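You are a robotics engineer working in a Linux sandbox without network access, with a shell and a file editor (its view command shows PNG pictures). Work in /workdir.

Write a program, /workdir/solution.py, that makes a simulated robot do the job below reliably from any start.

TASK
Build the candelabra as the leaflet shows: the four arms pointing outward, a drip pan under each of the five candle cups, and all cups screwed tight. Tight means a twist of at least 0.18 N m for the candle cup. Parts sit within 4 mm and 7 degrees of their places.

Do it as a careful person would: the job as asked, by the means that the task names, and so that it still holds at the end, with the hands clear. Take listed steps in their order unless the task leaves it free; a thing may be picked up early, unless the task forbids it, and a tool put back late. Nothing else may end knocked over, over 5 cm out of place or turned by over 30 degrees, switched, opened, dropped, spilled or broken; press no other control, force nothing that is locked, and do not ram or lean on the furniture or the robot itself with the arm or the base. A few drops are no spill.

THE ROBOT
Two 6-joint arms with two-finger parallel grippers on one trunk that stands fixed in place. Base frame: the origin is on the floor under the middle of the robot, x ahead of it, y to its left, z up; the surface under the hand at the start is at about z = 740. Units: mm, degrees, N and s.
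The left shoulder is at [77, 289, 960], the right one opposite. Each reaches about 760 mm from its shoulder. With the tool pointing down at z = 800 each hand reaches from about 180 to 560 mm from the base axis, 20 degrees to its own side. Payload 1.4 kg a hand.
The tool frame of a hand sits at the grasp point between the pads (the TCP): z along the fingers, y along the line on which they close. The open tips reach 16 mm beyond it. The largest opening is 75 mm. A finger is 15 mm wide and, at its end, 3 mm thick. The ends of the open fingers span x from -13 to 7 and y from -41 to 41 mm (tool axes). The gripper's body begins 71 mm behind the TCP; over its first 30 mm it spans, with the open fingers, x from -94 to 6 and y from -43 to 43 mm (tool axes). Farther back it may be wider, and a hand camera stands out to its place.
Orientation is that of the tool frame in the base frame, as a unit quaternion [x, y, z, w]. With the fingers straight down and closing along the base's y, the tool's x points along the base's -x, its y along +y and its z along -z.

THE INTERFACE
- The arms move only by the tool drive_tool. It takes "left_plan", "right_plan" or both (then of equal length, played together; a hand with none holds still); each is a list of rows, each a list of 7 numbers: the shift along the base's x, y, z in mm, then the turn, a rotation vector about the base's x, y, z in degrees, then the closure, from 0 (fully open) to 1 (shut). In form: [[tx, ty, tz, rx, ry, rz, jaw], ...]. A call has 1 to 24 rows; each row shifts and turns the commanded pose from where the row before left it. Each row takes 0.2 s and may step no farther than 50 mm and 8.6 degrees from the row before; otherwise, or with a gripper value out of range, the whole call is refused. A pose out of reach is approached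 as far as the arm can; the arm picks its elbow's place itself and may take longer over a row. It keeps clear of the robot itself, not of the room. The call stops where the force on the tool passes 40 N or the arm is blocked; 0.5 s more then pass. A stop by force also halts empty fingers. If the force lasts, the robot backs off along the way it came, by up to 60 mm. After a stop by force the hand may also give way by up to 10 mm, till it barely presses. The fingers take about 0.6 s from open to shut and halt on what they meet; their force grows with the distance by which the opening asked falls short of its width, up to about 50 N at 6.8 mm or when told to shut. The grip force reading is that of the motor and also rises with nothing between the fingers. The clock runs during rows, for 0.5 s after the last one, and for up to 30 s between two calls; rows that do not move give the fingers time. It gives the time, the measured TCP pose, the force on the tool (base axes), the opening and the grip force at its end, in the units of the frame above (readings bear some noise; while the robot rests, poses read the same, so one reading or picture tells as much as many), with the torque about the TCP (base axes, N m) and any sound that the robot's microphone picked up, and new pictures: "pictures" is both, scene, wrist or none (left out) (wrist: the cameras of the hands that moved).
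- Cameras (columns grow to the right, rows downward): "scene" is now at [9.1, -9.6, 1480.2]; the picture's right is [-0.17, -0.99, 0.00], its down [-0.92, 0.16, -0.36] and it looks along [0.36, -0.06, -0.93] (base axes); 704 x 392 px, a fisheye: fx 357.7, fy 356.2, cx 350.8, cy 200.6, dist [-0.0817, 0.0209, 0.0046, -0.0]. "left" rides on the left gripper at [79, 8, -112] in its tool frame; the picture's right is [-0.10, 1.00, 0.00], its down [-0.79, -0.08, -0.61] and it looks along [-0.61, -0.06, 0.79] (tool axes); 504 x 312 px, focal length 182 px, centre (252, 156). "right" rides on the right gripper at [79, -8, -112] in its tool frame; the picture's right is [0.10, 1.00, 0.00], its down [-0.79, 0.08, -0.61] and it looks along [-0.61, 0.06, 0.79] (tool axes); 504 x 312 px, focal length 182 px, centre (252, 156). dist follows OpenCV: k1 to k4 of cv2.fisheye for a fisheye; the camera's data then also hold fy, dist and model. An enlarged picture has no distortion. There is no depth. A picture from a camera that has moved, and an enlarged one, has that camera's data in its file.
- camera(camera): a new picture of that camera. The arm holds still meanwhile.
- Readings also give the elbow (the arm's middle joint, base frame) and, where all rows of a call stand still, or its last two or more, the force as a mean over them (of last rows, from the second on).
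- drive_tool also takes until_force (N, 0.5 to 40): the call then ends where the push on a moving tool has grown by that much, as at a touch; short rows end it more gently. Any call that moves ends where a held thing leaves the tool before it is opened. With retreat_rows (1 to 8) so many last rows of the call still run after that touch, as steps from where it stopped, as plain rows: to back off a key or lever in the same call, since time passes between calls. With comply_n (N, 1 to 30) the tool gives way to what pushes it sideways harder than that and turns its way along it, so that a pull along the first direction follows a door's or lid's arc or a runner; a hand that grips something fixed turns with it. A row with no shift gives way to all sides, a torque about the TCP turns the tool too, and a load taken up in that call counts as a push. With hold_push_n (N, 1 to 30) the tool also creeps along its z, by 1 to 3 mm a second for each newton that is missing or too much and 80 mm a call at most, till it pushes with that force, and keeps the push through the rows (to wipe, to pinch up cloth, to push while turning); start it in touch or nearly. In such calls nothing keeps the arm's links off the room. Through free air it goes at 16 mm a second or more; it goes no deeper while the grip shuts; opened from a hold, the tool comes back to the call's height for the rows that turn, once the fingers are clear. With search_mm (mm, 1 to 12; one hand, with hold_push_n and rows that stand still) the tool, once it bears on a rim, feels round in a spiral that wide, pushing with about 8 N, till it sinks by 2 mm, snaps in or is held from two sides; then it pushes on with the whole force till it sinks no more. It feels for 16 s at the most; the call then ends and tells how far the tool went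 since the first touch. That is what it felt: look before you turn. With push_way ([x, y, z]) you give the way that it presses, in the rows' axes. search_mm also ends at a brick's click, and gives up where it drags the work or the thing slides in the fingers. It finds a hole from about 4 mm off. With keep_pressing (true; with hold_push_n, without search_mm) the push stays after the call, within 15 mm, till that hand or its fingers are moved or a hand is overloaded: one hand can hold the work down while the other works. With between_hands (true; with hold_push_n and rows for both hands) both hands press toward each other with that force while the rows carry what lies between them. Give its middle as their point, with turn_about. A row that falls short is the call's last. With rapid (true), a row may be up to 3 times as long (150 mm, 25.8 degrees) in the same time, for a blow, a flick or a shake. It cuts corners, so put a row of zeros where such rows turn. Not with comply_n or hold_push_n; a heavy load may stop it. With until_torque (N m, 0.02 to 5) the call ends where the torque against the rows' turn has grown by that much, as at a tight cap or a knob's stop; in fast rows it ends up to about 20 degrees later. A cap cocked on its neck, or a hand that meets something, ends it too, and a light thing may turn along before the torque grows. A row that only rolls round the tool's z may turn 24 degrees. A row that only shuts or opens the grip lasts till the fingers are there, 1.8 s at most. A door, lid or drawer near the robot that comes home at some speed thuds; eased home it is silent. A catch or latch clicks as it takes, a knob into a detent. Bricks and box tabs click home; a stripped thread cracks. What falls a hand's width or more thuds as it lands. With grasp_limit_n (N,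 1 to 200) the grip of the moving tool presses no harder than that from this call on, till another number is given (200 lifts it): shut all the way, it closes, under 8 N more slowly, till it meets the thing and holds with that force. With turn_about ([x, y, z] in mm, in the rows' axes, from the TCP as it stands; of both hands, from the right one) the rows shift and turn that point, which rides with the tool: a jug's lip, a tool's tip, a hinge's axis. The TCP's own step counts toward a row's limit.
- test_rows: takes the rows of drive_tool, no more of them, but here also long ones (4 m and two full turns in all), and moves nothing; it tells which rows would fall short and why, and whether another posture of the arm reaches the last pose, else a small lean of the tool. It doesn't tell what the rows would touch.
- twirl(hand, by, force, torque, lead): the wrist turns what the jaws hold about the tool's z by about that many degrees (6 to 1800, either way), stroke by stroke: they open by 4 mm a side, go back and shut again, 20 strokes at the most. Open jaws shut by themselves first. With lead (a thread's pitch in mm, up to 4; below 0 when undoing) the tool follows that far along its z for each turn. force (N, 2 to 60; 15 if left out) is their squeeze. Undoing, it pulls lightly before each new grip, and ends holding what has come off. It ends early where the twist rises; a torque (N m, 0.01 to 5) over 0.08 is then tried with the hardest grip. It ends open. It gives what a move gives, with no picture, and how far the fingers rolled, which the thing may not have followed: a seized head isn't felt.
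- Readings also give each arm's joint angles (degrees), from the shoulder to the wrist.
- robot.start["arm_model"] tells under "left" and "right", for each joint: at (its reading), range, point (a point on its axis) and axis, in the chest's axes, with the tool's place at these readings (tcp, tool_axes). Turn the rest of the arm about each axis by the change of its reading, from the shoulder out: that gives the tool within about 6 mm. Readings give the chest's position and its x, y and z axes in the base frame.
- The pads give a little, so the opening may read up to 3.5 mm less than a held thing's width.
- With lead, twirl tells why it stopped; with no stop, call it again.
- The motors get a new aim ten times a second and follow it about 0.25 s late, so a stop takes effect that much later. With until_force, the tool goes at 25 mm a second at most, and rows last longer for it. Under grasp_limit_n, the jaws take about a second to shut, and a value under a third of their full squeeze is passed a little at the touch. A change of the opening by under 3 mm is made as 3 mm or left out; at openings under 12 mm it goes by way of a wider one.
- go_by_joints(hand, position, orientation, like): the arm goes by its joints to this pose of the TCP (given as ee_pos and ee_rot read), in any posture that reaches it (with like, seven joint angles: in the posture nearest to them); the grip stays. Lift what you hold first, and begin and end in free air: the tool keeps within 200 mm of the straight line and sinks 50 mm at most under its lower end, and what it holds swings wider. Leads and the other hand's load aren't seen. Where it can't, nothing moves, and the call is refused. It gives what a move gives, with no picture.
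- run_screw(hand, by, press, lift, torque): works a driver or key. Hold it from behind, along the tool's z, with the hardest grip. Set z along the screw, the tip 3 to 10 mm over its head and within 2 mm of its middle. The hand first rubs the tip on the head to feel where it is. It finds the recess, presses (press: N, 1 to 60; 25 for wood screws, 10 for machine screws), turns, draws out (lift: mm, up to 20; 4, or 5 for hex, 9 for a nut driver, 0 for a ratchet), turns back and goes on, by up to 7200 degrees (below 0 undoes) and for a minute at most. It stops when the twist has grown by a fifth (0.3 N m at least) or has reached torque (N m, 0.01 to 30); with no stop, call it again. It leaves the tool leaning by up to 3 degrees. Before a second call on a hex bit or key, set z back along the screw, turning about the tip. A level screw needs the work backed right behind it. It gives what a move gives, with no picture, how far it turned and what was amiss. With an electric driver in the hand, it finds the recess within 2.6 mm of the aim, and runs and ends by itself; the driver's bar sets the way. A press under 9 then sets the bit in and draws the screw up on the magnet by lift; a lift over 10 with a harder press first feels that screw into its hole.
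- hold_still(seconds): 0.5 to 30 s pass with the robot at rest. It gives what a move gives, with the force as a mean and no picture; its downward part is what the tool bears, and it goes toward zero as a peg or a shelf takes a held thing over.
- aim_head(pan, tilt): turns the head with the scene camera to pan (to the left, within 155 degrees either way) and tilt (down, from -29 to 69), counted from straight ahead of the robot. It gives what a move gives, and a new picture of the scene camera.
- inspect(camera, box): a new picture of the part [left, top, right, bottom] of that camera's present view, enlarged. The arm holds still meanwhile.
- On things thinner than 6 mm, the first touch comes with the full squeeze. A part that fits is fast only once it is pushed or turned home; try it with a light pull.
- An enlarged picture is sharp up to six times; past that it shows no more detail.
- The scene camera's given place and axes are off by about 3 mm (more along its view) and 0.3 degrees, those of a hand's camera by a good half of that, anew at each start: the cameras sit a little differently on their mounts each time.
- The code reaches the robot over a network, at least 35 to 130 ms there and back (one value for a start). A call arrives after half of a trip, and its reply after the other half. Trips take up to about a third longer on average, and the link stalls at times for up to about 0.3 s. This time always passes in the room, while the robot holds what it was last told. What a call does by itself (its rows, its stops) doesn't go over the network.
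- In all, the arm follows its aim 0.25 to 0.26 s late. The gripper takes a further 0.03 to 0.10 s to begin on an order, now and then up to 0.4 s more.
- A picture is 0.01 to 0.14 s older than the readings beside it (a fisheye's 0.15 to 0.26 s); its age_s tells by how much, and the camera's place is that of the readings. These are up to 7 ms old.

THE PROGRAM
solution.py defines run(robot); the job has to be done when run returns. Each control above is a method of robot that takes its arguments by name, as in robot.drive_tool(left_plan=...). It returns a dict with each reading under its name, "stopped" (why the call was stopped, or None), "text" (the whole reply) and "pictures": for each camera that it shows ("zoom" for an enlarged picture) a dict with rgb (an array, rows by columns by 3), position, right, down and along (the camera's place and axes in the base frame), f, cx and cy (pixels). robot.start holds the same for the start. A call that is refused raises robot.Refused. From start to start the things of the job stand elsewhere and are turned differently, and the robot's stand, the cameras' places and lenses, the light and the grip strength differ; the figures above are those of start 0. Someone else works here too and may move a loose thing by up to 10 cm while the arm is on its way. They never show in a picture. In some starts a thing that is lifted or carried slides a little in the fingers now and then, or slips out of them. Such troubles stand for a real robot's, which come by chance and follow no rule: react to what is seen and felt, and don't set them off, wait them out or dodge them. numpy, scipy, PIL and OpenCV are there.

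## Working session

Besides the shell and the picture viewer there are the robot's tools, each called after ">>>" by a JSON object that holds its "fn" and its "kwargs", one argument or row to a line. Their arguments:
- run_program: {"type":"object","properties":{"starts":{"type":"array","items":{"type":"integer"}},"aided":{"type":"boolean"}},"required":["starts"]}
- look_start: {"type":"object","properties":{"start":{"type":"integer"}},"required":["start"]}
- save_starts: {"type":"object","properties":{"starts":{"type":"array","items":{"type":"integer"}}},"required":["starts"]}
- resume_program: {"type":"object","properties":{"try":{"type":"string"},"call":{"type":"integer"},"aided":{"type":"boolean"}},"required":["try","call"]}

Start 0 reads:
clock: 0.0
left_ee_pos: [315.8, 106.5, 989.7]
left_ee_rot: [0.002, 1.0, -0.002, -0.002]
left_ft_force: [-0.4, 0.7, -0.3]
left_torque: [0.01, 0.03, 0.03]
left_gripper_width: 74.9
left_grip_force: 0.1
left_joint angles: [32.7, 18.9, 0.0, 80.2, 80.9, 89.8, 32.5]
left_elbow: [148.9, 243.0, 1210.2]
right_ee_pos: [312.1, -115.4, 984.7]
right_ee_rot: [-0.001, 1.0, 0.0, -0.003]
right_ft_force: [-0.4, -0.3, 0.1]
right_torque: [0.01, -0.01, 0.02]
right_gripper_width: 74.9
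right_grip_force: 0.0
right_joint angles: [31.9, 17.3, 0.0, 83.6, 79.4, 89.8, 31.8]
right_elbow: [143.9, -248.3, 1212.1]
chest position: [-0.0, 0.0, 960.2]
chest axes: [[1.0, -0.0004, 0.0], [0.0004, 1.0, 0.0], [0.0, 0.0, 1.0]]
head pan, tilt: [-9.8, 68.8]
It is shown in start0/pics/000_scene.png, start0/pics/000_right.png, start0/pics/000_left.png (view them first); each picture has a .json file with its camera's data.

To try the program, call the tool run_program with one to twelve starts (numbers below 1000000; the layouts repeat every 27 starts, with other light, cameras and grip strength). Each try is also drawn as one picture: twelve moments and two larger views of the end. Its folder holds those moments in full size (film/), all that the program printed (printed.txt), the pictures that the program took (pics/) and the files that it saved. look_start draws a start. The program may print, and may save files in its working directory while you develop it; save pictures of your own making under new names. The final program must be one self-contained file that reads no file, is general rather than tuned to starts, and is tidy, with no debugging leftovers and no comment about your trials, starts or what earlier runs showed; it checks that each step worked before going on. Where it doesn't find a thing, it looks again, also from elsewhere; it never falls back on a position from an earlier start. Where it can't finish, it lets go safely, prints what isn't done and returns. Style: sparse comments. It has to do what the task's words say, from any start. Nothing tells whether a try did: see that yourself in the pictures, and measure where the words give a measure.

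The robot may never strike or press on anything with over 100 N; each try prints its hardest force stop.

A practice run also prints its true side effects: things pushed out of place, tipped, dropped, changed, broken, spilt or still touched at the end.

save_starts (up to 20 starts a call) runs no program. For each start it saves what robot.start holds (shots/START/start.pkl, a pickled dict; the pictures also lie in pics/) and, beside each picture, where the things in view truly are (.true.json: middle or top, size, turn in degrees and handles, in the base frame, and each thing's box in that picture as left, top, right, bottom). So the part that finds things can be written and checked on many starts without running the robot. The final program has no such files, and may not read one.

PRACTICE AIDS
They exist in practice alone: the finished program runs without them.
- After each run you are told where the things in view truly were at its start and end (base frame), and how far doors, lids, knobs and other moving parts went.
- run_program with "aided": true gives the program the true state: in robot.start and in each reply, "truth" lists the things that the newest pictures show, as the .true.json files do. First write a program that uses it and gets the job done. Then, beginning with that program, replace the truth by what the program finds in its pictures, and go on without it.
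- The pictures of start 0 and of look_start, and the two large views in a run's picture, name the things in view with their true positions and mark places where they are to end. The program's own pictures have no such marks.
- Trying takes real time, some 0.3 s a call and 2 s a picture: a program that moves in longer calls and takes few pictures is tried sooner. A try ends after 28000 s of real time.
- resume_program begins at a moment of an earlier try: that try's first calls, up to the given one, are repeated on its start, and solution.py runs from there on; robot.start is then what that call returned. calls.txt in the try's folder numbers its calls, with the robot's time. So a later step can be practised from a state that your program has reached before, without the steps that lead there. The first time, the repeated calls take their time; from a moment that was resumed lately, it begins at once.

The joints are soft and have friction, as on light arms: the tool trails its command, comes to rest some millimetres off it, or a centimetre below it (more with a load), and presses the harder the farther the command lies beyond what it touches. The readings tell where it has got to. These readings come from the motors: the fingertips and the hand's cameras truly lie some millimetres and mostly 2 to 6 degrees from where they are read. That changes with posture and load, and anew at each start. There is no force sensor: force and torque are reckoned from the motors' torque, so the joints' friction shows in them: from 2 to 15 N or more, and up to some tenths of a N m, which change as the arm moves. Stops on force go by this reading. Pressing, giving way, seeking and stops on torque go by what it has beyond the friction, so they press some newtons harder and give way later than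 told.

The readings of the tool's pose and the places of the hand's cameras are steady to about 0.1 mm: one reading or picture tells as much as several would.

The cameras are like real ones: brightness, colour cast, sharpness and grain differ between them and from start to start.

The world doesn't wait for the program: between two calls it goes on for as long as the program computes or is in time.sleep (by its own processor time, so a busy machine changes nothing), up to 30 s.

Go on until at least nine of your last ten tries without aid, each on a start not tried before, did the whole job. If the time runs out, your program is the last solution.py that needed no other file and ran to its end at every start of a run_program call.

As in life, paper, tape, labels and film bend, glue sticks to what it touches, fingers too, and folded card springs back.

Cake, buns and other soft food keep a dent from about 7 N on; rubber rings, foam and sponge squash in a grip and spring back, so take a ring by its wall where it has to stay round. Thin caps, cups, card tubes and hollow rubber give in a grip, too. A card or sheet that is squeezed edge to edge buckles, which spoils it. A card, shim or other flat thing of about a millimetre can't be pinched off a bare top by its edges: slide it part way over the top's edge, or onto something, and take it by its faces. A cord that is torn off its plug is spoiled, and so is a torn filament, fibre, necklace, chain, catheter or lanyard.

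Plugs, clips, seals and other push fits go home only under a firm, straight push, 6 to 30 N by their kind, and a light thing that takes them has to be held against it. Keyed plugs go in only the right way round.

```bash
cd /workdir; ls -laR . | head -50; for f in start0/pics/*.json; do echo $f; cat $f; echo; done; nproc; free -g; python3 -V
```

```text
.:
total 16
drwxr-xr-x  4 agent agent 4096 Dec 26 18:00 .
drwxr-xr-x 22 root  root  4096 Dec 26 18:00 ..
drwxr-xr-x  2 agent agent 4096 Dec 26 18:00 pics
drwxr-xr-x  3 agent agent 4096 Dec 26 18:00 start0

./pics:
total 8
drwxr-xr-x 2 agent agent 4096 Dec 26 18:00 .
drwxr-xr-x 4 agent agent 4096 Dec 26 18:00 ..

./start0:
total 12
drwxr-xr-x 3 agent agent 4096 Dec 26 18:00 .
drwxr-xr-x 4 agent agent 4096 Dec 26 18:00 ..
drwxr-xr-x 2 agent agent 4096 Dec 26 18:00 pics

./start0/pics:
total 836
drwxr-xr-x 2 agent agent   4096 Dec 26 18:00 .
drwxr-xr-x 3 agent agent   4096 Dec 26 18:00 ..
-rw-r--r-- 1 agent agent    197 Jan  1  1970 000_left.json
-rw-r--r-- 1 agent agent 216268 Jan  1  1970 000_left.png
-rw-r--r-- 1 agent agent    193 Jan  1  1970 000_right.json
-rw-r--r-- 1 agent agent 251297 Jan  1  1970 000_right.png
-rw-r--r-- 1 agent agent    266 Jan  1  1970 000_scene.json
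-rw-r--r-- 1 agent agent 363116 Jan  1  1970 000_scene.png
start0/pics/000_left.json
{"position": [236.7, 114.8, 1101.9], "right": [0.1003, 0.995, -0.0031], "down": [0.7888, -0.0777, 0.6096], "along": [0.6063, -0.0636, -0.7927], "f": 181.8, "cx": 252.0, "cy": 156.0, "age_s": 0.016}
start0/pics/000_right.json
{"position": [234.1, -123.3, 1098.1], "right": [-0.0997, 0.995, 0.0007], "down": [0.7911, 0.0788, 0.6066], "along": [0.6035, 0.061, -0.795], "f": 181.8, "cx": 252.0, "cy": 156.0, "age_s": 0.04}
start0/pics/000_scene.json
{"position": [9.1, -9.6, 1480.2], "right": [-0.1714, -0.9852, 0.0], "down": [-0.9182, 0.1597, -0.3624], "along": [0.357, -0.0621, -0.932], "f": 357.7, "cx": 350.8, "cy": 200.6, "fy": 356.2, "dist": [-0.0817, 0.0209, 0.0046, -0.0], "model": "fisheye", "age_s": 0.197}
2
               total        used        free      shared  buff/cache   available
Mem:               3           0           3           0           0           3
Swap:              0           0           0
Python 3.13.15
```

View /workdir/start0/pics/000_scene.png

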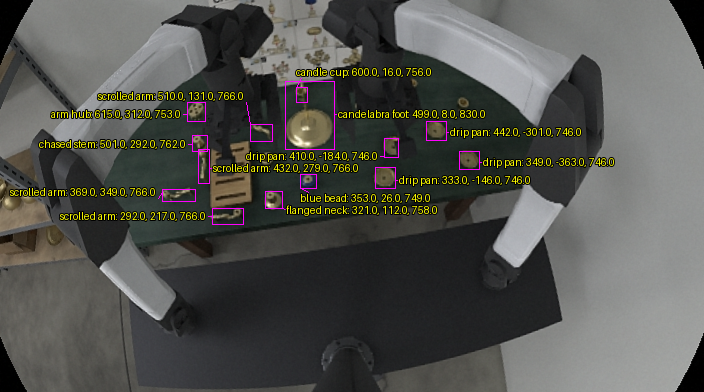

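View /workdir/start0/pics/000_right.png

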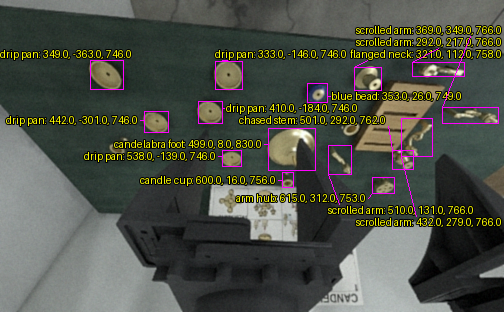

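View /workdir/start0/pics/000_left.png

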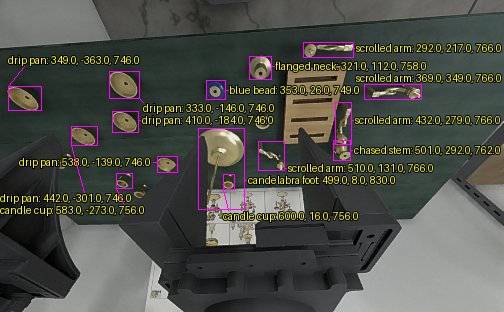

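>>> {"fn": "save_starts", "kwargs": {
  "starts": [0,1,2,3,4,5,6,7,8,9,10,11,12,13,14,15,16,17,18,19]
}}

```text
shots/0: start.pkl, pics/000_scene.true.json, pics/000_right.true.json, pics/000_left.true.json
shots/1: start.pkl, pics/000_scene.true.json, pics/000_right.true.json, pics/000_left.true.json
shots/2: start.pkl, pics/000_scene.true.json, pics/000_right.true.json, pics/000_left.true.json
shots/3: start.pkl, pics/000_scene.true.json, pics/000_right.true.json, pics/000_left.true.json
shots/4: start.pkl, pics/000_scene.true.json, pics/000_right.true.json, pics/000_left.true.json
shots/5: start.pkl, pics/000_scene.true.json, pics/000_right.true.json, pics/000_left.true.json
shots/6: start.pkl, pics/000_scene.true.json, pics/000_right.true.json, pics/000_left.true.json
shots/7: start.pkl, pics/000_scene.true.json, pics/000_right.true.json, pics/000_left.true.json
shots/8: start.pkl, pics/000_scene.true.json, pics/000_right.true.json, pics/000_left.true.json
shots/9: start.pkl, pics/000_scene.true.json, pics/000_right.true.json, pics/000_left.true.json
shots/10: start.pkl, pics/000_scene.true.json, pics/000_right.true.json, pics/000_left.true.json
shots/11: start.pkl, pics/000_scene.true.json, pics/000_right.true.json, pics/000_left.true.json
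shots/12: start.pkl, pics/000_scene.true.json, pics/000_right.true.json, pics/000_left.true.json
shots/13: start.pkl, pics/000_scene.true.json, pics/000_right.true.json, pics/000_left.true.json
shots/14: start.pkl, pics/000_scene.true.json, pics/000_right.true.json, pics/000_left.true.json
shots/15: start.pkl, pics/000_scene.true.json, pics/000_right.true.json, pics/000_left.true.json
shots/16: start.pkl, pics/000_scene.true.json, pics/000_right.true.json, pics/000_left.true.json
shots/17: start.pkl, pics/000_scene.true.json, pics/000_right.true.json, pics/000_left.true.json
shots/18: start.pkl, pics/000_scene.true.json, pics/000_right.true.json, pics/000_left.true.json
shots/19: start.pkl, pics/000_scene.true.json, pics/000_right.true.json, pics/000_left.true.json
```

>>> {"fn": "look_start", "kwargs": {
  "start": 1
}}

```text
clock: 0.0
left_ee_pos: [293.7, 162.0, 983.0]
left_ee_rot: [0.002, 1.0, 0.0, 0.001]
left_ft_force: [0.4, -0.4, 0.1]
left_torque: [0.0, -0.02, -0.03]
left_gripper_width: 74.9
left_grip_force: 0.1
left_joint angles: [26.5, 8.2, 0.0, 95.1, 76.6, 90.0, 26.3]
left_elbow: [111.9, 273.9, 1221.2]
right_ee_pos: [352.1, -177.8, 963.2]
right_ee_rot: [-0.001, 1.0, 0.003, 0.0]
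right_ft_force: [0.0, 0.4, -0.1]
right_torque: [-0.02, 0.0, -0.02]
right_gripper_width: 74.9
right_grip_force: 0.0
right_joint angles: [19.9, 18.9, 0.0, 86.4, 74.7, 89.7, 19.8]
right_elbow: [158.9, -264.1, 1210.1]
chest position: [-0.0, 0.1, 960.1]
chest axes: [[1.0, -0.0004, 0.0], [0.0004, 1.0, 0.0], [0.0, 0.0, 1.0]]
head pan, tilt: [12.7, 68.8]
pictures: runs/002_start1/pics/000_scene.png, runs/002_start1/pics/000_right.png, runs/002_start1/pics/000_left.png
```

```bash
cd /workdir; ls -R shots/0 runs; cat shots/0/pics/*scene.true.json; echo; python3 -c "
import pickle
d=pickle.load(open('shots/0/start.pkl','rb'))
for k,v in d.items():
    if k=='pictures':
        for c,p in v.items(): print(c,{a:(b.shape if hasattr(b,'shape') else b) for a,b in p.items()})
    else: print(k,repr(v))
"; pip list 2>/dev/null
```

```text
runs:
002_start1

runs/002_start1:
pics

runs/002_start1/pics:
000_left.json
000_left.png
000_right.json
000_right.png
000_scene.json
000_scene.png

shots/0:
pics
start.pkl

shots/0/pics:
000_left.json
000_left.png
000_left.true.json
000_right.json
000_right.png
000_right.true.json
000_scene.json
000_scene.png
000_scene.true.json
{"time_s": 0.0, "things": [{"name": "candelabra foot", "centre": [499.0, 8.0, 830.0], "size": [115.0, 115.0, 180.0], "yaw": -80.0, "tilt": 0, "foot_top_z": [740.0, 920.0], "box": [285, 81, 334, 149]}, {"name": "chased stem", "centre": [501.0, 292.0, 762.0], "size": [30.0, 30.0, 45.0], "yaw": 85.0, "tilt": 0, "foot_top_z": [740.0, 785.0], "box": [192, 135, 207, 151]}, {"name": "blue bead", "centre": [353.0, 26.0, 749.0], "size": [35.0, 35.0, 18.0], "yaw": 118.0, "tilt": 0, "foot_top_z": [740.0, 758.0], "box": [300, 174, 316, 188]}, {"name": "arm hub", "centre": [615.0, 312.0, 753.0], "size": [46.0, 46.0, 26.0], "yaw": 19.0, "tilt":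 0, "foot_top_z": [740.0, 766.0], "box": [187, 102, 205, 121]}, {"name": "flanged neck", "centre": [321.0, 112.0, 758.0], "size": [39.0, 39.0, 36.0], "yaw": -18.0, "tilt": 0, "foot_top_z": [740.0, 776.0], "box": [265, 191, 282, 208]}, {"name": "scrolled arm", "centre": [510.0, 131.0, 766.0], "size": [75.0, 17.0, 52.0], "yaw": 48.0, "tilt": 0, "foot_top_z": [740.0, 792.0], "box": [250, 124, 272, 141]}, {"name": "drip pan", "centre": [410.0, -184.0, 746.0], "size": [48.0, 48.0, 13.0], "yaw": -93.0, "tilt": 0, "foot_top_z": [740.0, 753.0], "box": [384, 138, 398, 157]}, {"name": "scrolled arm", "centre": [292.0, 217.0, 766.0], "size": [75.0, 17.0, 52.0], "yaw": -91.0, "tilt": 0, "foot_top_z": [740.0, 792.0], "box": [212, 208, 243, 224]}, {"name": "drip pan", "centre": [333.0, -146.0, 746.0], "size": [48.0, 48.0, 13.0], "yaw": -94.0, "tilt": 0, "foot_top_z": [740.0, 753.0], "box": [375, 167, 395, 188]}, {"name": "scrolled arm", "centre": [369.0, 349.0, 766.0], "size": [75.0, 17.0, 52.0], "yaw": 91.0, "tilt": 0, "foot_top_z": [740.0, 792.0], "box": [162, 189, 195, 201]}, {"name": "drip pan", "centre": [349.0, -363.0, 746.0], "size": [48.0, 48.0, 13.0], "yaw": -25.0, "tilt": 0, "foot_top_z": [740.0, 753.0], "box": [459, 151, 479, 169]}, {"name": "scrolled arm", "centre": [432.0, 279.0, 766.0], "size": [75.0, 17.0, 52.0], "yaw": 2.0, "tilt": 0, "foot_top_z": [740.0, 792.0], "box": [198, 149, 209, 183]}, {"name": "drip pan", "centre": [538.0, -139.0, 746.0], "size": [48.0, 48.0, 13.0], "yaw": -68.0, "tilt": 0, "foot_top_z": [740.0, 753.0]}, {"name": "drip pan", "centre": [442.0, -301.0, 746.0], "size": [48.0, 48.0, 13.0], "yaw": 140.0, "tilt": 0, "foot_top_z": [740.0, 753.0], "box": [426, 121, 446, 140]}, {"name": "candle cup", "centre": [583.0, -273.0, 756.0], "size": [28.0, 28.0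, 33.0], "yaw": 173.0, "tilt": 0, "foot_top_z": [740.0, 773.0]}, {"name": "candle cup", "centre": [600.0, 16.0, 756.0], "size": [28.0, 28.0, 33.0], "yaw": 60.0, "tilt": 0, "foot_top_z": [740.0, 773.0], "box": [296, 87, 307, 102]}]}
stopped None
text 'clock: 0.0\nleft_ee_pos: [315.8, 106.5, 989.7]\nleft_ee_rot: [0.002, 1.0, -0.002, -0.002]\nleft_ft_force: [-0.4, 0.7, -0.3]\nleft_torque: [0.01, 0.03, 0.03]\nleft_gripper_width: 74.9\nleft_grip_force: 0.1\nleft_joint angles: [32.7, 18.9, 0.0, 80.2, 80.9, 89.8, 32.5]\nleft_elbow: [148.9, 243.0, 1210.2]\nright_ee_pos: [312.1, -115.4, 984.7]\nright_ee_rot: [-0.001, 1.0, 0.0, -0.003]\nright_ft_force: [-0.4, -0.3, 0.1]\nright_torque: [0.01, -0.01, 0.02]\nright_gripper_width: 74.9\nright_grip_force: 0.0\nright_joint angles: [31.9, 17.3, 0.0, 83.6, 79.4, 89.8, 31.8]\nright_elbow: [143.9, -248.3, 1212.1]\nchest position: [-0.0, 0.0, 960.2]\nchest axes: [[1.0, -0.0004, 0.0], [0.0004, 1.0, 0.0], [0.0, 0.0, 1.0]]\nhead pan, tilt: [-9.8, 68.8]'
clock 0.0
left_ee_pos [315.8, 106.5, 989.7]
left_ee_rot [0.002, 1.0, -0.002, -0.002]
left_ft_force [-0.4, 0.7, -0.3]
left_torque [0.01, 0.03, 0.03]
left_gripper_width 74.9
left_grip_force 0.1
left_joint angles [32.7, 18.9, 0.0, 80.2, 80.9, 89.8, 32.5]
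left_elbow [148.9, 243.0, 1210.2]
right_ee_pos [312.1, -115.4, 984.7]
right_ee_rot [-0.001, 1.0, 0.0, -0.003]
right_ft_force [-0.4, -0.3, 0.1]
right_torque [0.01, -0.01, 0.02]
right_gripper_width 74.9
right_grip_force 0.0
right_joint angles [31.9, 17.3, 0.0, 83.6, 79.4, 89.8, 31.8]
right_elbow [143.9, -248.3, 1212.1]
chest position [-0.0, 0.0, 960.2]
chest axes [[1.0, -0.0004, 0.0], [0.0004, 1.0, 0.0], [0.0, 0.0, 1.0]]
head pan, tilt [-9.8, 68.8]
scene {'position': (3,), 'right': (3,), 'down': (3,), 'along': (3,), 'f': 357.7, 'cx': 350.8, 'cy': 200.6, 'fy': 356.2, 'dist': (4,), 'model': 'fisheye', 'age_s': 0.197, 'rgb': (392, 704, 3)}
right {'position': (3,), 'right': (3,), 'down': (3,), 'along': (3,), 'f': 181.8, 'cx': 252.0, 'cy': 156.0, 'age_s': 0.04, 'rgb': (312, 504, 3)}
left {'position': (3,), 'right': (3,), 'down': (3,), 'along': (3,), 'f': 181.8, 'cx': 252.0, 'cy': 156.0, 'age_s': 0.016, 'rgb': (312, 504, 3)}
arm_model {'left': {'at': [32.71, 18.94, 0.0, 80.24, 80.89, 89.76, 32.54], 'range': [[-148.0, 173.0], [-88.0, 118.0], [0.0, 0.0], [2.0, 175.0], [-88.0, 88.0], [2.0, 178.0], [-118.0, 118.0]], 'point': [[60.0, 300.0, -40.9], [76.8, 289.2, 0.0], [76.8, 289.2, 0.0], [148.9, 242.9, 249.7], [360.5, 107.0, 269.9], [393.6, 85.7, 195.8], [360.3, 107.0, 160.6]], 'axis': [[0.0, 0.0, -1.0], [0.5404, 0.8414, 0.0], [0.0, 0.0, 0.0], [0.5404, 0.8414, 0.0], [0.5404, 0.8414, 0.0], [0.8414, -0.5404, -0.0011], [0.0031, 0.0029, 1.0]], 'slides': [False, False, False, False, False, False, False], 'tcp': [315.9, 106.7, 29.7], 'tool_axes': [[-1.0, 0.003, 0.0031], [0.003, 1.0, -0.0029], [-0.0031, -0.0029, -1.0]]}, 'right': {'at': [31.87, 17.31, 0.0, 83.58, 79.42, 89.79, 31.75], 'range': [[-148.0, 173.0], [-88.0, 118.0], [0.0, 0.0], [2.0, 175.0], [-88.0, 88.0], [2.0, 178.0], [-118.0,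 118.0]], 'point': [[60.0, -300.0, -40.9], [77.0, -289.4, 0.0], [77.0, -289.4, 0.0], [143.7, -247.9, 252.0], [357.6, -114.9, 264.7], [390.8, -94.3, 190.5], [357.1, -115.2, 155.4]], 'axis': [[0.0, 0.0, 1.0], [-0.528, 0.8493, 0.0], [0.0, 0.0, 0.0], [-0.528, 0.8493, 0.0], [-0.528, 0.8493, 0.0], [-0.8492, -0.528, 0.0054], [-0.0065, 0.0002, -1.0]], 'slides': [False, False, False, False, False, False, False], 'tcp': [312.2, -115.2, 24.7], 'tool_axes': [[-1.0, -0.002, 0.0065], [-0.002, 1.0, 0.0002], [-0.0065, 0.0002, -1.0]]}}
```

View /workdir/runs/002_start1/pics/000_scene.png

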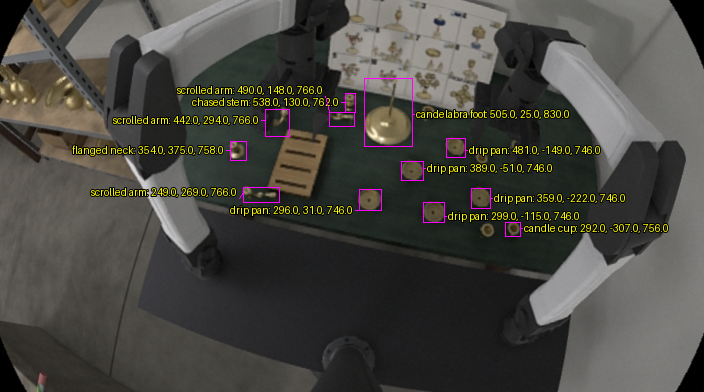

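```bash
cd /workdir; cat > lst.py <<'E'
import json,glob,sys
for s in range(20):
    T={}
    for f in glob.glob(f'shots/{s}/pics/*.true.json'):
        for t in json.load(open(f))['things']:
            T[(t['name'],tuple(t['centre']))]=t
    print('--',s,len(T))
    for k in sorted(T):
        t=T[k]; ex={a:b for a,b in t.items() if a not in('name','centre','size','yaw','tilt','foot_top_z','box')}
        if s<6 or t['name'] in('candelabra foot',) or t['tilt']: print('  ',t['name'],t['centre'],t['size'],t['yaw'],t['tilt'],t['foot_top_z'],ex or '')
E
python3 lst.py; python3 -c "
import cv2,scipy,numpy,PIL;print(cv2.__version__,scipy.__version__,numpy.__version__)
try:
  import torch;print(torch.__version__)
except Exception as e: print(e)
try:
  import matplotlib;print('mpl')
except Exception as e: print(e)
"; which gcc cc g++ clang
```

```text
-- 0 16
   arm hub [615.0, 312.0, 753.0] [46.0, 46.0, 26.0] 19.0 0 [740.0, 766.0] 
   blue bead [353.0, 26.0, 749.0] [35.0, 35.0, 18.0] 118.0 0 [740.0, 758.0] 
   candelabra foot [499.0, 8.0, 830.0] [115.0, 115.0, 180.0] -80.0 0 [740.0, 920.0] 
   candle cup [583.0, -273.0, 756.0] [28.0, 28.0, 33.0] 173.0 0 [740.0, 773.0] 
   candle cup [600.0, 16.0, 756.0] [28.0, 28.0, 33.0] 60.0 0 [740.0, 773.0] 
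   chased stem [501.0, 292.0, 762.0] [30.0, 30.0, 45.0] 85.0 0 [740.0, 785.0] 
   drip pan [333.0, -146.0, 746.0] [48.0, 48.0, 13.0] -94.0 0 [740.0, 753.0] 
   drip pan [349.0, -363.0, 746.0] [48.0, 48.0, 13.0] -25.0 0 [740.0, 753.0] 
   drip pan [410.0, -184.0, 746.0] [48.0, 48.0, 13.0] -93.0 0 [740.0, 753.0] 
   drip pan [442.0, -301.0, 746.0] [48.0, 48.0, 13.0] 140.0 0 [740.0, 753.0] 
   drip pan [538.0, -139.0, 746.0] [48.0, 48.0, 13.0] -68.0 0 [740.0, 753.0] 
   flanged neck [321.0, 112.0, 758.0] [39.0, 39.0, 36.0] -18.0 0 [740.0, 776.0] 
   scrolled arm [292.0, 217.0, 766.0] [75.0, 17.0, 52.0] -91.0 0 [740.0, 792.0] 
   scrolled arm [369.0, 349.0, 766.0] [75.0, 17.0, 52.0] 91.0 0 [740.0, 792.0] 
   scrolled arm [432.0, 279.0, 766.0] [75.0, 17.0, 52.0] 2.0 0 [740.0, 792.0] 
   scrolled arm [510.0, 131.0, 766.0] [75.0, 17.0, 52.0] 48.0 0 [740.0, 792.0] 
-- 1 16
   arm hub [521.0, 294.0, 753.0] [46.0, 46.0, 26.0] 102.0 0 [740.0, 766.0] 
   blue bead [552.0, 376.0, 749.0] [35.0, 35.0, 18.0] 165.0 0 [740.0, 758.0] 
   candelabra foot [505.0, 25.0, 830.0] [115.0, 115.0, 180.0] 0.0 0 [740.0, 920.0] 
   candle cup [292.0, -307.0, 756.0] [28.0, 28.0, 33.0] 89.0 0 [740.0, 773.0] 
   candle cup [516.0, -310.0, 756.0] [28.0, 28.0, 33.0] -90.0 0 [740.0, 773.0] 
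   chased stem [538.0, 130.0, 762.0] [30.0, 30.0, 45.0] -108.0 0 [740.0, 785.0] 
   drip pan [296.0, 31.0, 746.0] [48.0, 48.0, 13.0] -96.0 0 [740.0, 753.0] 
   drip pan [299.0, -115.0, 746.0] [48.0, 48.0, 13.0] -30.0 0 [740.0, 753.0] 
   drip pan [359.0, -222.0, 746.0] [48.0, 48.0, 13.0] 16.0 0 [740.0, 753.0] 
   drip pan [389.0, -51.0, 746.0] [48.0, 48.0, 13.0] -154.0 0 [740.0, 753.0] 
   drip pan [481.0, -149.0, 746.0] [48.0, 48.0, 13.0] 165.0 0 [740.0, 753.0] 
   flanged neck [354.0, 375.0, 758.0] [39.0, 39.0, 36.0] -109.0 0 [740.0, 776.0] 
   scrolled arm [249.0, 269.0, 766.0] [75.0, 17.0, 52.0] 97.0 0 [740.0, 792.0] 
   scrolled arm [442.0, 294.0, 766.0] [75.0, 17.0, 52.0] -34.0 0 [740.0, 792.0] 
   scrolled arm [490.0, 148.0, 766.0] [75.0, 17.0, 52.0] 89.0 0 [740.0, 792.0] 
   scrolled arm [623.0, 329.0, 766.0] [75.0, 17.0, 52.0] -46.0 0 [740.0, 792.0] 
-- 2 16
   arm hub [596.0, 473.0, 753.0] [46.0, 46.0, 26.0] -68.0 0 [740.0, 766.0] 
   blue bead [435.0, 481.0, 749.0] [35.0, 35.0, 18.0] -46.0 0 [740.0, 758.0] 
   candelabra foot [477.0, 168.0, 830.0] [115.0, 115.0, 180.0] -102.0 0 [740.0, 920.0] 
   candle cup [348.0, 274.0, 756.0] [28.0, 28.0, 33.0] -9.0 0 [740.0, 773.0] 
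   candle cup [495.0, -23.0, 756.0] [28.0, 28.0, 33.0] -50.0 0 [740.0, 773.0] 
   chased stem [273.0, 504.0, 762.0] [30.0, 30.0, 45.0] 178.0 0 [740.0, 785.0] 
   drip pan [228.0, 250.0, 746.0] [48.0, 48.0, 13.0] 56.0 0 [740.0, 753.0] 
   drip pan [264.0, 13.0, 746.0] [48.0, 48.0, 13.0] -169.0 0 [740.0, 753.0] 
   drip pan [386.0, 1.0, 746.0] [48.0, 48.0, 13.0] -103.0 0 [740.0, 753.0] 
   drip pan [476.0, -275.0, 746.0] [48.0, 48.0, 13.0] 57.0 0 [740.0, 753.0] 
   drip pan [512.0, -185.0, 746.0] [48.0, 48.0, 13.0] -129.0 0 [740.0, 753.0] 
   flanged neck [531.0, 339.0, 758.0] [39.0, 39.0, 36.0] 140.0 0 [740.0, 776.0] 
   scrolled arm [277.0, 450.0, 766.0] [75.0, 17.0, 52.0] 173.0 0 [740.0, 792.0] 
   scrolled arm [306.0, 101.0, 766.0] [75.0, 17.0, 52.0] 165.0 0 [740.0, 792.0] 
   scrolled arm [329.0, 600.0, 766.0] [75.0, 17.0, 52.0] -152.0 0 [740.0, 792.0] 
   scrolled arm [372.0, 195.0, 766.0] [75.0, 17.0, 52.0] -99.0 0 [740.0, 792.0] 
-- 3 16
   arm hub [659.0, 371.0, 753.0] [46.0, 46.0, 26.0] -22.0 0 [740.0, 766.0] 
   blue bead [393.0, 366.0, 749.0] [35.0, 35.0, 18.0] 43.0 0 [740.0, 758.0] 
   candelabra foot [481.0, 72.0, 830.0] [115.0, 115.0, 180.0] -94.0 0 [740.0, 920.0] 
   candle cup [258.0, -247.0, 756.0] [28.0, 28.0, 33.0] 80.0 0 [740.0, 773.0] 
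   candle cup [525.0, -149.0, 756.0] [28.0, 28.0, 33.0] -65.0 0 [740.0, 773.0] 
   chased stem [473.0, 435.0, 762.0] [30.0, 30.0, 45.0] 102.0 0 [740.0, 785.0] 
   drip pan [280.0, -178.0, 746.0] [48.0, 48.0, 13.0] -4.0 0 [740.0, 753.0] 
   drip pan [351.0, 5.0, 746.0] [48.0, 48.0, 13.0] -121.0 0 [740.0, 753.0] 
   drip pan [367.0, -113.0, 746.0] [48.0, 48.0, 13.0] 178.0 0 [740.0, 753.0] 
   drip pan [381.0, -209.0, 746.0] [48.0, 48.0, 13.0] 94.0 0 [740.0, 753.0] 
   drip pan [460.0, -34.0, 746.0] [48.0, 48.0, 13.0] -170.0 0 [740.0, 753.0] 
   flanged neck [525.0, 194.0, 758.0] [39.0, 39.0, 36.0] -108.0 0 [740.0, 776.0] 
   scrolled arm [298.0, 135.0, 766.0] [75.0, 17.0, 52.0] 167.0 0 [740.0, 792.0] 
   scrolled arm [331.0, 262.0, 772.0] [75.0, 17.0, 52.0] 90.0 0 [746.0, 798.0] 
   scrolled arm [438.0, 233.0, 766.0] [75.0, 17.0, 52.0] -92.0 0 [740.0, 792.0] 
   scrolled arm [524.0, 283.0, 766.0] [75.0, 17.0, 52.0] -165.0 0 [740.0, 792.0] 
-- 4 16
   arm hub [536.0, 185.0, 753.0] [46.0, 46.0, 26.0] 33.0 0 [740.0, 766.0] 
   blue bead [521.0, 257.0, 749.0] [35.0, 35.0, 18.0] 40.0 0 [740.0, 758.0] 
   candelabra foot [460.0, -115.0, 830.0] [115.0, 115.0, 180.0] -105.0 0 [740.0, 920.0] 
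   candle cup [331.0, -183.0, 756.0] [28.0, 28.0, 33.0] 132.0 0 [740.0, 773.0] 
   candle cup [535.0, -343.0, 756.0] [28.0, 28.0, 33.0] -32.0 0 [740.0, 773.0] 
   chased stem [584.0, 302.0, 762.0] [30.0, 30.0, 45.0] -124.0 0 [740.0, 785.0] 
   drip pan [268.0, -505.0, 746.0] [48.0, 48.0, 13.0] 174.0 0 [740.0, 753.0] 
   drip pan [288.0, -372.0, 746.0] [48.0, 48.0, 13.0] 35.0 0 [740.0, 753.0] 
   drip pan [328.0, -113.0, 746.0] [48.0, 48.0, 13.0] 154.0 0 [740.0, 753.0] 
   drip pan [391.0, 14.0, 746.0] [48.0, 48.0, 13.0] 167.0 0 [740.0, 753.0] 
   drip pan [587.0, -421.0, 746.0] [48.0, 48.0, 13.0] -135.0 0 [740.0, 753.0] 
   flanged neck [263.0, -31.0, 758.0] [39.0, 39.0, 36.0] -15.0 0 [740.0, 776.0] 
   scrolled arm [252.0, -188.0, 766.0] [75.0, 17.0, 52.0] -58.0 0 [740.0, 792.0] 
   scrolled arm [368.0, 237.0, 766.0] [75.0, 17.0, 52.0] 89.0 0 [740.0, 792.0] 
   scrolled arm [440.0, 227.0, 766.0] [75.0, 17.0, 52.0] -95.0 0 [740.0, 792.0] 
   scrolled arm [443.0, 315.0, 766.0] [75.0, 17.0, 52.0] -138.0 0 [740.0, 792.0] 
-- 5 16
   arm hub [536.0, 548.0, 753.0] [46.0, 46.0, 26.0] 145.0 0 [740.0, 766.0] 
   blue bead [485.0, 409.0, 749.0] [35.0, 35.0, 18.0] 54.0 0 [740.0, 758.0] 
   candelabra foot [427.0, 188.0, 830.0] [115.0, 115.0, 180.0] -106.0 0 [740.0, 920.0] 
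   candle cup [314.0, -115.0, 756.0] [28.0, 28.0, 33.0] 16.0 0 [740.0, 773.0] 
   candle cup [413.0, 42.0, 756.0] [28.0, 28.0, 33.0] 171.0 0 [740.0, 773.0] 
   chased stem [435.0, 650.0, 762.0] [30.0, 30.0, 45.0] -94.0 0 [740.0, 785.0] 
   drip pan [224.0, -105.0, 746.0] [48.0, 48.0, 13.0] 174.0 0 [740.0, 753.0] 
   drip pan [379.0, -204.0, 746.0] [48.0, 48.0, 13.0] 134.0 0 [740.0, 753.0] 
   drip pan [448.0, -45.0, 746.0] [48.0, 48.0, 13.0] -7.0 0 [740.0, 753.0] 
   drip pan [468.0, -122.0, 746.0] [48.0, 48.0, 13.0] 17.0 0 [740.0, 753.0] 
   drip pan [471.0, 308.0, 746.0] [48.0, 48.0, 13.0] 63.0 0 [740.0, 753.0] 
   flanged neck [310.0, 626.0, 758.0] [39.0, 39.0, 36.0] -110.0 0 [740.0, 776.0] 
   scrolled arm [256.0, 146.0, 766.0] [75.0, 17.0, 52.0] -143.0 0 [740.0, 792.0] 
   scrolled arm [286.0, 312.0, 766.0] [75.0, 17.0, 52.0] 141.0 0 [740.0, 792.0] 
   scrolled arm [361.0, 322.0, 766.0] [75.0, 17.0, 52.0] 62.0 0 [740.0, 792.0] 
   scrolled arm [381.0, 557.0, 766.0] [75.0, 17.0, 52.0] 129.0 0 [740.0, 792.0] 
-- 6 16
   candelabra foot [501.0, 74.0, 830.0] [115.0, 115.0, 180.0] -172.0 0 [740.0, 920.0] 
-- 7 16
   candelabra foot [645.0, -52.0, 830.0] [115.0, 115.0, 180.0] 81.0 0 [740.0, 920.0] 
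-- 8 16
   candelabra foot [541.0, 99.0, 830.0] [115.0, 115.0, 180.0] 3.0 0 [740.0, 920.0] 
-- 9 16
   candelabra foot [489.0, 32.0, 830.0] [115.0, 115.0, 180.0] 0.0 0 [740.0, 920.0] 
   scrolled arm [323.0, 234.0, 747.0] [75.0, 17.0, 52.0] 169.0 88 [736.0, 758.0] 
   scrolled arm [438.0, 347.0, 773.0] [75.0, 17.0, 52.0] -36.0 1 [746.0, 800.0] 
-- 10 16
   candelabra foot [546.0, -128.0, 830.0] [115.0, 115.0, 180.0] 133.0 0 [740.0, 920.0] 
-- 11 16
   candelabra foot [504.0, -164.0, 830.0] [115.0, 115.0, 180.0] 2.0 0 [740.0, 920.0] 
-- 12 16
   candelabra foot [480.0, 201.0, 830.0] [115.0, 115.0, 180.0] -58.0 0 [740.0, 920.0] 
-- 13 16
   candelabra foot [471.0, -73.0, 830.0] [115.0, 115.0, 180.0] 80.0 0 [740.0, 920.0] 
-- 14 16
   candelabra foot [532.0, 134.0, 830.0] [115.0, 115.0, 180.0] 129.0 0 [740.0, 920.0] 
-- 15 16
   candelabra foot [510.0, 75.0, 830.0] [115.0, 115.0, 180.0] 93.0 0 [740.0, 920.0] 
-- 16 16
   candelabra foot [551.0, 33.0, 830.0] [115.0, 115.0, 180.0] 157.0 0 [740.0, 920.0] 
-- 17 16
   candelabra foot [531.0, -15.0, 830.0] [115.0, 115.0, 180.0] -13.0 0 [740.0, 920.0] 
-- 18 16
   candelabra foot [467.0, 30.0, 830.0] [115.0, 115.0, 180.0] 176.0 0 [740.0, 920.0] 
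   scrolled arm [395.0, 287.0, 773.0] [75.0, 17.0, 52.0] -148.0 1 [746.0, 800.0] 
-- 19 16
   candelabra foot [592.0, -10.0, 830.0] [115.0, 115.0, 180.0] -92.0 0 [740.0, 920.0] 
4.12.0 1.16.1 2.3.5
No module named 'torch'
No module named 'matplotlib'which: no gcc in (/usr/local/sbin:/usr/local/bin:/usr/sbin:/usr/bin:/sbin:/bin)
which: no cc in (/usr/local/sbin:/usr/local/bin:/usr/sbin:/usr/bin:/sbin:/bin)
which: no g++ in (/usr/local/sbin:/usr/local/bin:/usr/sbin:/usr/bin:/sbin:/bin)
which: no clang in (/usr/local/sbin:/usr/local/bin:/usr/sbin:/usr/bin:/sbin:/bin)
```

```bash
cd /workdir; cat > solution.py <<'E'
import numpy as np, pickle
def run(robot):
    s=robot.start
    L=np.array(s['left_ee_pos']);R=np.array(s['right_ee_pos'])
    dl=(np.array([200,520,1000])-L)/12; dr=(np.array([200,-520,1000])-R)/12
    r=robot.drive_tool(left_plan=[[*dl,0,0,0,0]]*12,right_plan=[[*dr,0,0,0,0]]*12,pictures='both')
    print(r['text'])
    r=robot.aim_head(pan=0,tilt=55)
    print(r['text'])
    print(r.get('truth'))
    for box in ([250,80,450,192],[290,90,410,157],[290,130,410,197]):
        r=robot.inspect(camera='scene',box=box)
        print(r['text'], {k:v for k,v in r['pictures']['zoom'].items() if k!='rgb'}, r['pictures']['zoom']['rgb'].shape)
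    for y in (170,236):
        for x in (170,285,400):
            r=robot.inspect(camera='scene',box=[x,y,x+118,y+66])
            print(len(r['truth']), r['clock'])
E
```

```text
(no output)
```

>>> {"fn": "run_program", "kwargs": {
  "starts": [0],
  "aided": true
}}

```text
start 0: the program crashed; ended at 5 s after 6 calls; force stops 0; side effects: none; picture: runs/003_start0/film.png
truly, at the start (base frame, mm): candelabra foot middle [499.0, 8.0, 830.0], turned -80.0 degrees; chased stem middle [501.0, 292.0, 762.0], turned 85.0 degrees; blue bead middle [353.0, 26.0, 749.0], turned 118.0 degrees; arm hub middle [615.0, 312.0, 753.0], turned 19.0 degrees; flanged neck middle [321.0, 112.0, 758.0], turned -18.0 degrees; scrolled arm middle [510.0, 131.0, 766.0], turned 48.0 degrees; drip pan middle [410.0, -184.0, 746.0], turned -93.0 degrees; scrolled arm middle [292.0, 217.0, 766.0], turned -91.0 degrees; drip pan middle [333.0, -146.0, 746.0], turned -94.0 degrees; scrolled arm middle [369.0, 349.0, 766.0], turned 91.0 degrees; drip pan middle [349.0, -363.0, 746.0], turned -25.0 degrees; scrolled arm middle [432.0, 279.0, 766.0], turned 2.0 degrees; drip pan middle [538.0, -139.0, 746.0], turned -68.0 degrees; drip pan middle [442.0, -301.0, 746.0], turned 140.0 degrees; candle cup middle [583.0, -273.0, 756.0], turned 173.0 degrees; candle cup middle [600.0, 16.0, 756.0], turned 60.0 degrees
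truly, at the end (base frame, mm): candelabra foot middle [499.0, 8.0, 830.0], turned -80.0 degrees; chased stem middle [501.0, 292.0, 762.0], turned 85.0 degrees; blue bead middle [353.0, 26.0, 749.0], turned 118.0 degrees; arm hub middle [615.0, 312.0, 753.0], turned 19.0 degrees; flanged neck middle [321.0, 112.0, 758.0], turned -18.0 degrees; scrolled arm middle [510.0, 131.0, 766.0], turned 48.0 degrees; drip pan middle [410.0, -184.0, 746.0], turned -93.0 degrees; scrolled arm middle [292.0, 217.0, 766.0], turned -91.0 degrees; drip pan middle [333.0, -146.0, 746.0], turned -94.0 degrees; scrolled arm middle [369.0, 349.0, 766.0], turned 91.0 degrees; drip pan middle [349.0, -363.0, 746.0], turned -25.0 degrees; scrolled arm middle [432.0, 279.0, 766.0], turned 2.0 degrees; drip pan middle [538.0, -139.0, 746.0], turned -68.0 degrees; drip pan middle [442.0, -301.0, 746.0], turned 140.0 degrees; candle cup middle [583.0, -273.0, 756.0], turned 173.0 degrees; candle cup middle [600.0, 16.0, 756.0], turned 60.0 degrees
': -91.0, 'tilt': 0, 'foot_top_z': [740.0, 792.0]}, {'name': 'drip pan', 'centre': [333.0, -146.0, 746.0], 'size': [48.0, 48.0, 13.0], 'yaw': -94.0, 'tilt': 0, 'foot_top_z': [740.0, 753.0]}, {'name': 'scrolled arm', 'centre': [369.0, 349.0, 766.0], 'size': [75.0, 17.0, 52.0], 'yaw': 91.0, 'tilt': 0, 'foot_top_z': [740.0, 792.0]}, {'name': 'drip pan', 'centre': [349.0, -363.0, 746.0], 'size': [48.0, 48.0, 13.0], 'yaw': -25.0, 'tilt': 0, 'foot_top_z': [740.0, 753.0]}, {'name': 'scrolled arm', 'centre': [432.0, 279.0, 766.0], 'size': [75.0, 17.0, 52.0], 'yaw': 2.0, 'tilt': 0, 'foot_top_z': [740.0, 792.0]}, {'name': 'drip pan', 'centre': [538.0, -139.0, 746.0], 'size': [48.0, 48.0, 13.0], 'yaw': -68.0, 'tilt': 0, 'foot_top_z': [740.0, 753.0]}, {'name': 'drip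 pan', 'centre': [442.0, -301.0, 746.0], 'size': [48.0, 48.0, 13.0], 'yaw': 140.0, 'tilt': 0, 'foot_top_z': [740.0, 753.0]}, {'name': 'candle cup', 'centre': [583.0, -273.0, 756.0], 'size': [28.0, 28.0, 33.0], 'yaw': 173.0, 'tilt': 0, 'foot_top_z': [740.0, 773.0]}, {'name': 'candle cup', 'centre': [600.0, 16.0, 756.0], 'size': [28.0, 28.0, 33.0], 'yaw': 60.0, 'tilt': 0, 'foot_top_z': [740.0, 773.0]}]
3.23 times; it has an f, cx and cy of its own {'position': array([2.6100e+01, 1.0000e-01, 1.4956e+03]), 'right': array([ 0.0012, -1.    ,  0.    ]), 'down': array([-0.8194, -0.001 , -0.5733]), 'along': array([ 5.733e-01,  7.000e-04, -8.194e-01]), 'f': 1156.9, 'cx': 354.9, 'cy': 579.1, 'age_s': 0.197} (704, 704, 3)
5.55 times; it has an f, cx and cy of its own {'position': array([2.6100e+01, 1.0000e-01, 1.4956e+03]), 'right': array([ 0.0012, -1.    ,  0.    ]), 'down': array([-0.8193, -0.001 , -0.5733]), 'along': array([ 5.733e-01,  7.000e-04, -8.193e-01]), 'f': 1987.0, 'cx': 356.8, 'cy': 800.2, 'age_s': 0.21} (704, 704, 3)
5.70 times; it has an f, cx and cy of its own {'position': array([2.6100e+01, 1.0000e-01, 1.4956e+03]), 'right': array([ 0.0012, -1.    ,  0.    ]), 'down': array([-0.8193, -0.001 , -0.5733]), 'along': array([ 5.733e-01,  7.000e-04, -8.193e-01]), 'f': 2038.4, 'cx': 356.9, 'cy': 570.5, 'age_s': 0.214} (704, 704, 3)
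Traceback (most recent call last):
  File "solution.py", line 17, in run
    print(len(r['truth']), r['clock'])
                           ~^^^^^^^^^
KeyError: 'clock'
```

```bash
cd /workdir; ls -R runs/003_start0; cat runs/003_start0/calls.txt; head -c 3000 runs/003_start0/printed.txt
```

```text
runs/003_start0:
calls.txt
film
film.png
pics
printed.txt
solution.py

runs/003_start0/film:
00_0s.png
01_0s.png
02_3s.png
03_3s.png
04_3s.png
05_3s.png
06_4s.png
07_4s.png
08_4s.png
09_4s.png
10_5s.png
11_5s.png

runs/003_start0/pics:
000_left.json
000_left.png
000_right.json
000_right.png
000_scene.json
000_scene.png
001_left.json
001_left.png
001_right.json
001_right.png
001_scene.json
001_scene.png
002_scene.json
002_scene.png
003_zoom.json
003_zoom.png
004_zoom.json
004_zoom.png
005_zoom.json
005_zoom.png
006_zoom.json
006_zoom.png
1 3.0 s drive_tool
2 4.2 s aim_head
3 4.3 s inspect
4 4.3 s inspect
5 4.4 s inspect
6 4.5 s inspect
clock: 3.0
left_ee_pos: [198.2, 522.1, 1001.7]
left_ee_rot: [0.001, 1.0, 0.002, -0.004]
left_ft_force: [-1.0, -1.3, -1.5]
left_torque: [0.0, 0.0, 0.01]
left_gripper_width: 74.9
left_grip_force: 0.0
left_joint angles: [-50.4, 3.5, 0.0, 96.1, 80.5, 90.4, -50.5]
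left_elbow: [83.3, 328.0, 1223.8]
right_ee_pos: [199.0, -520.5, 1001.1]
right_ee_rot: [0.0, 1.0, -0.002, -0.006]
right_ft_force: [-0.6, 1.2, -0.5]
right_torque: [-0.01, 0.0, -0.01]
right_gripper_width: 74.9
right_grip_force: 0.1
right_joint angles: [-49.9, 3.5, 0.0, 96.3, 80.5, 90.7, -49.9]
right_elbow: [83.0, -327.9, 1223.1]
left joints allow a turn about the tool's z of: [60.0, -180.0]
right joints allow a turn about the tool's z of: [180.0, -60.0]
chest position: [-0.0, 0.0, 960.2]
chest axes: [[1.0, 0.0, 0.0], [0.0, 1.0, 0.0], [0.0, 0.0, 1.0]]
head pan, tilt: [-9.8, 68.8]
clock: 4.2
left_ee_pos: [198.3, 522.2, 1001.7]
left_ee_rot: [0.001, 1.0, 0.002, -0.004]
left_ft_force: [-1.3, -0.4, -0.9]
left_torque: [0.03, 0.01, 0.01]
left_gripper_width: 74.9
left_grip_force: 0.0
left_joint angles: [-50.4, 3.5, 0.0, 96.1, 80.5, 90.4, -50.5]
left_elbow: [83.3, 328.0, 1223.8]
right_ee_pos: [199.2, -520.6, 1001.1]
right_ee_rot: [0.001, 1.0, -0.003, -0.006]
right_ft_force: [-0.9, 0.6, -0.9]
right_torque: [-0.04, 0.02, -0.01]
right_gripper_width: 74.9
right_grip_force: 0.1
right_joint angles: [-49.9, 3.5, 0.0, 96.2, 80.5, 90.7, -49.8]
right_elbow: [83.0, -327.9, 1223.1]
chest position: [-0.0, 0.0, 960.2]
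chest axes: [[1.0, 0.0, 0.0], [0.0, 1.0, 0.0], [0.0, 0.0, 1.0]]
head pan, tilt: [0.1, 55.0]
[{'name': 'candelabra foot', 'centre': [499.0, 8.0, 830.0], 'size': [115.0, 115.0, 180.0], 'yaw': -80.0, 'tilt': 0, 'foot_top_z': [740.0, 920.0]}, {'name': 'chased stem', 'centre': [501.0, 292.0, 762.0], 'size': [30.0, 30.0, 45.0], 'yaw': 85.0, 'tilt': 0, 'foot_top_z': [740.0, 785.0]}, {'name': 'blue bead', 'centre': [353.0, 26.0, 749.0], 'size': [35.0, 35.0, 18.0], 'yaw': 118.0, 'tilt': 0, 'foot_top_z': [740.0, 758.0]}, {'name': 'arm hub', 'centre': [615.0, 312.0, 753.0], 'size': [46.0, 46.0, 26.0], 'yaw': 19.0, 'tilt': 0, 'foot_top_z': [740.0, 766.0]}, {'name': 'flanged neck', 'centre': [321.0, 112.0, 758.0], 'size': [39.0, 39.0, 36.0], 'yaw': -18.0, 'tilt': 0, 'foot_top_z': [740.0, 776.0]}, {'name': 'scrolled arm', 'centre': [510.0, 131.0, 766.0], 'size': [75.0, 17.0, 52.0], 'yaw': 48.0, 'tilt': 0, 'foot_top_z': [740.0, 792.0]}, {'name': 'drip pan', 'centre': [410.0, -184.0, 746.0], 'size': [48.0, 48.0, 13.0], 'yaw': -93.0, 'tilt': 0, 'foot_top_z': [740.0, 753.0]}, {'name': 'scrolled arm', 'centre': [292.0, 217.0, 766.0], 'size': [75.0, 17.0, 52.0], 'yaw': -91.0, 'tilt': 0, 'foot_top_z': [740.0, 792.0]}, {'name': 'drip pan', 'centre': [333.0, -146.0, 746.0], 'size': [48.0, 48.0, 13.0], 'yaw': -94.0, 'tilt': 0, 'foot_top_z': [740.0, 753.0]}, {'name': 'scrolled arm', 'centre': [369.0, 349.0, 766.0], 'size': [75.0, 17.0, 52.0], 'yaw': 91.0, 'tilt': 0, 'foot_top_z': [740.0, 792.0]}, {'name': 'drip pan', 'centre': [
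```

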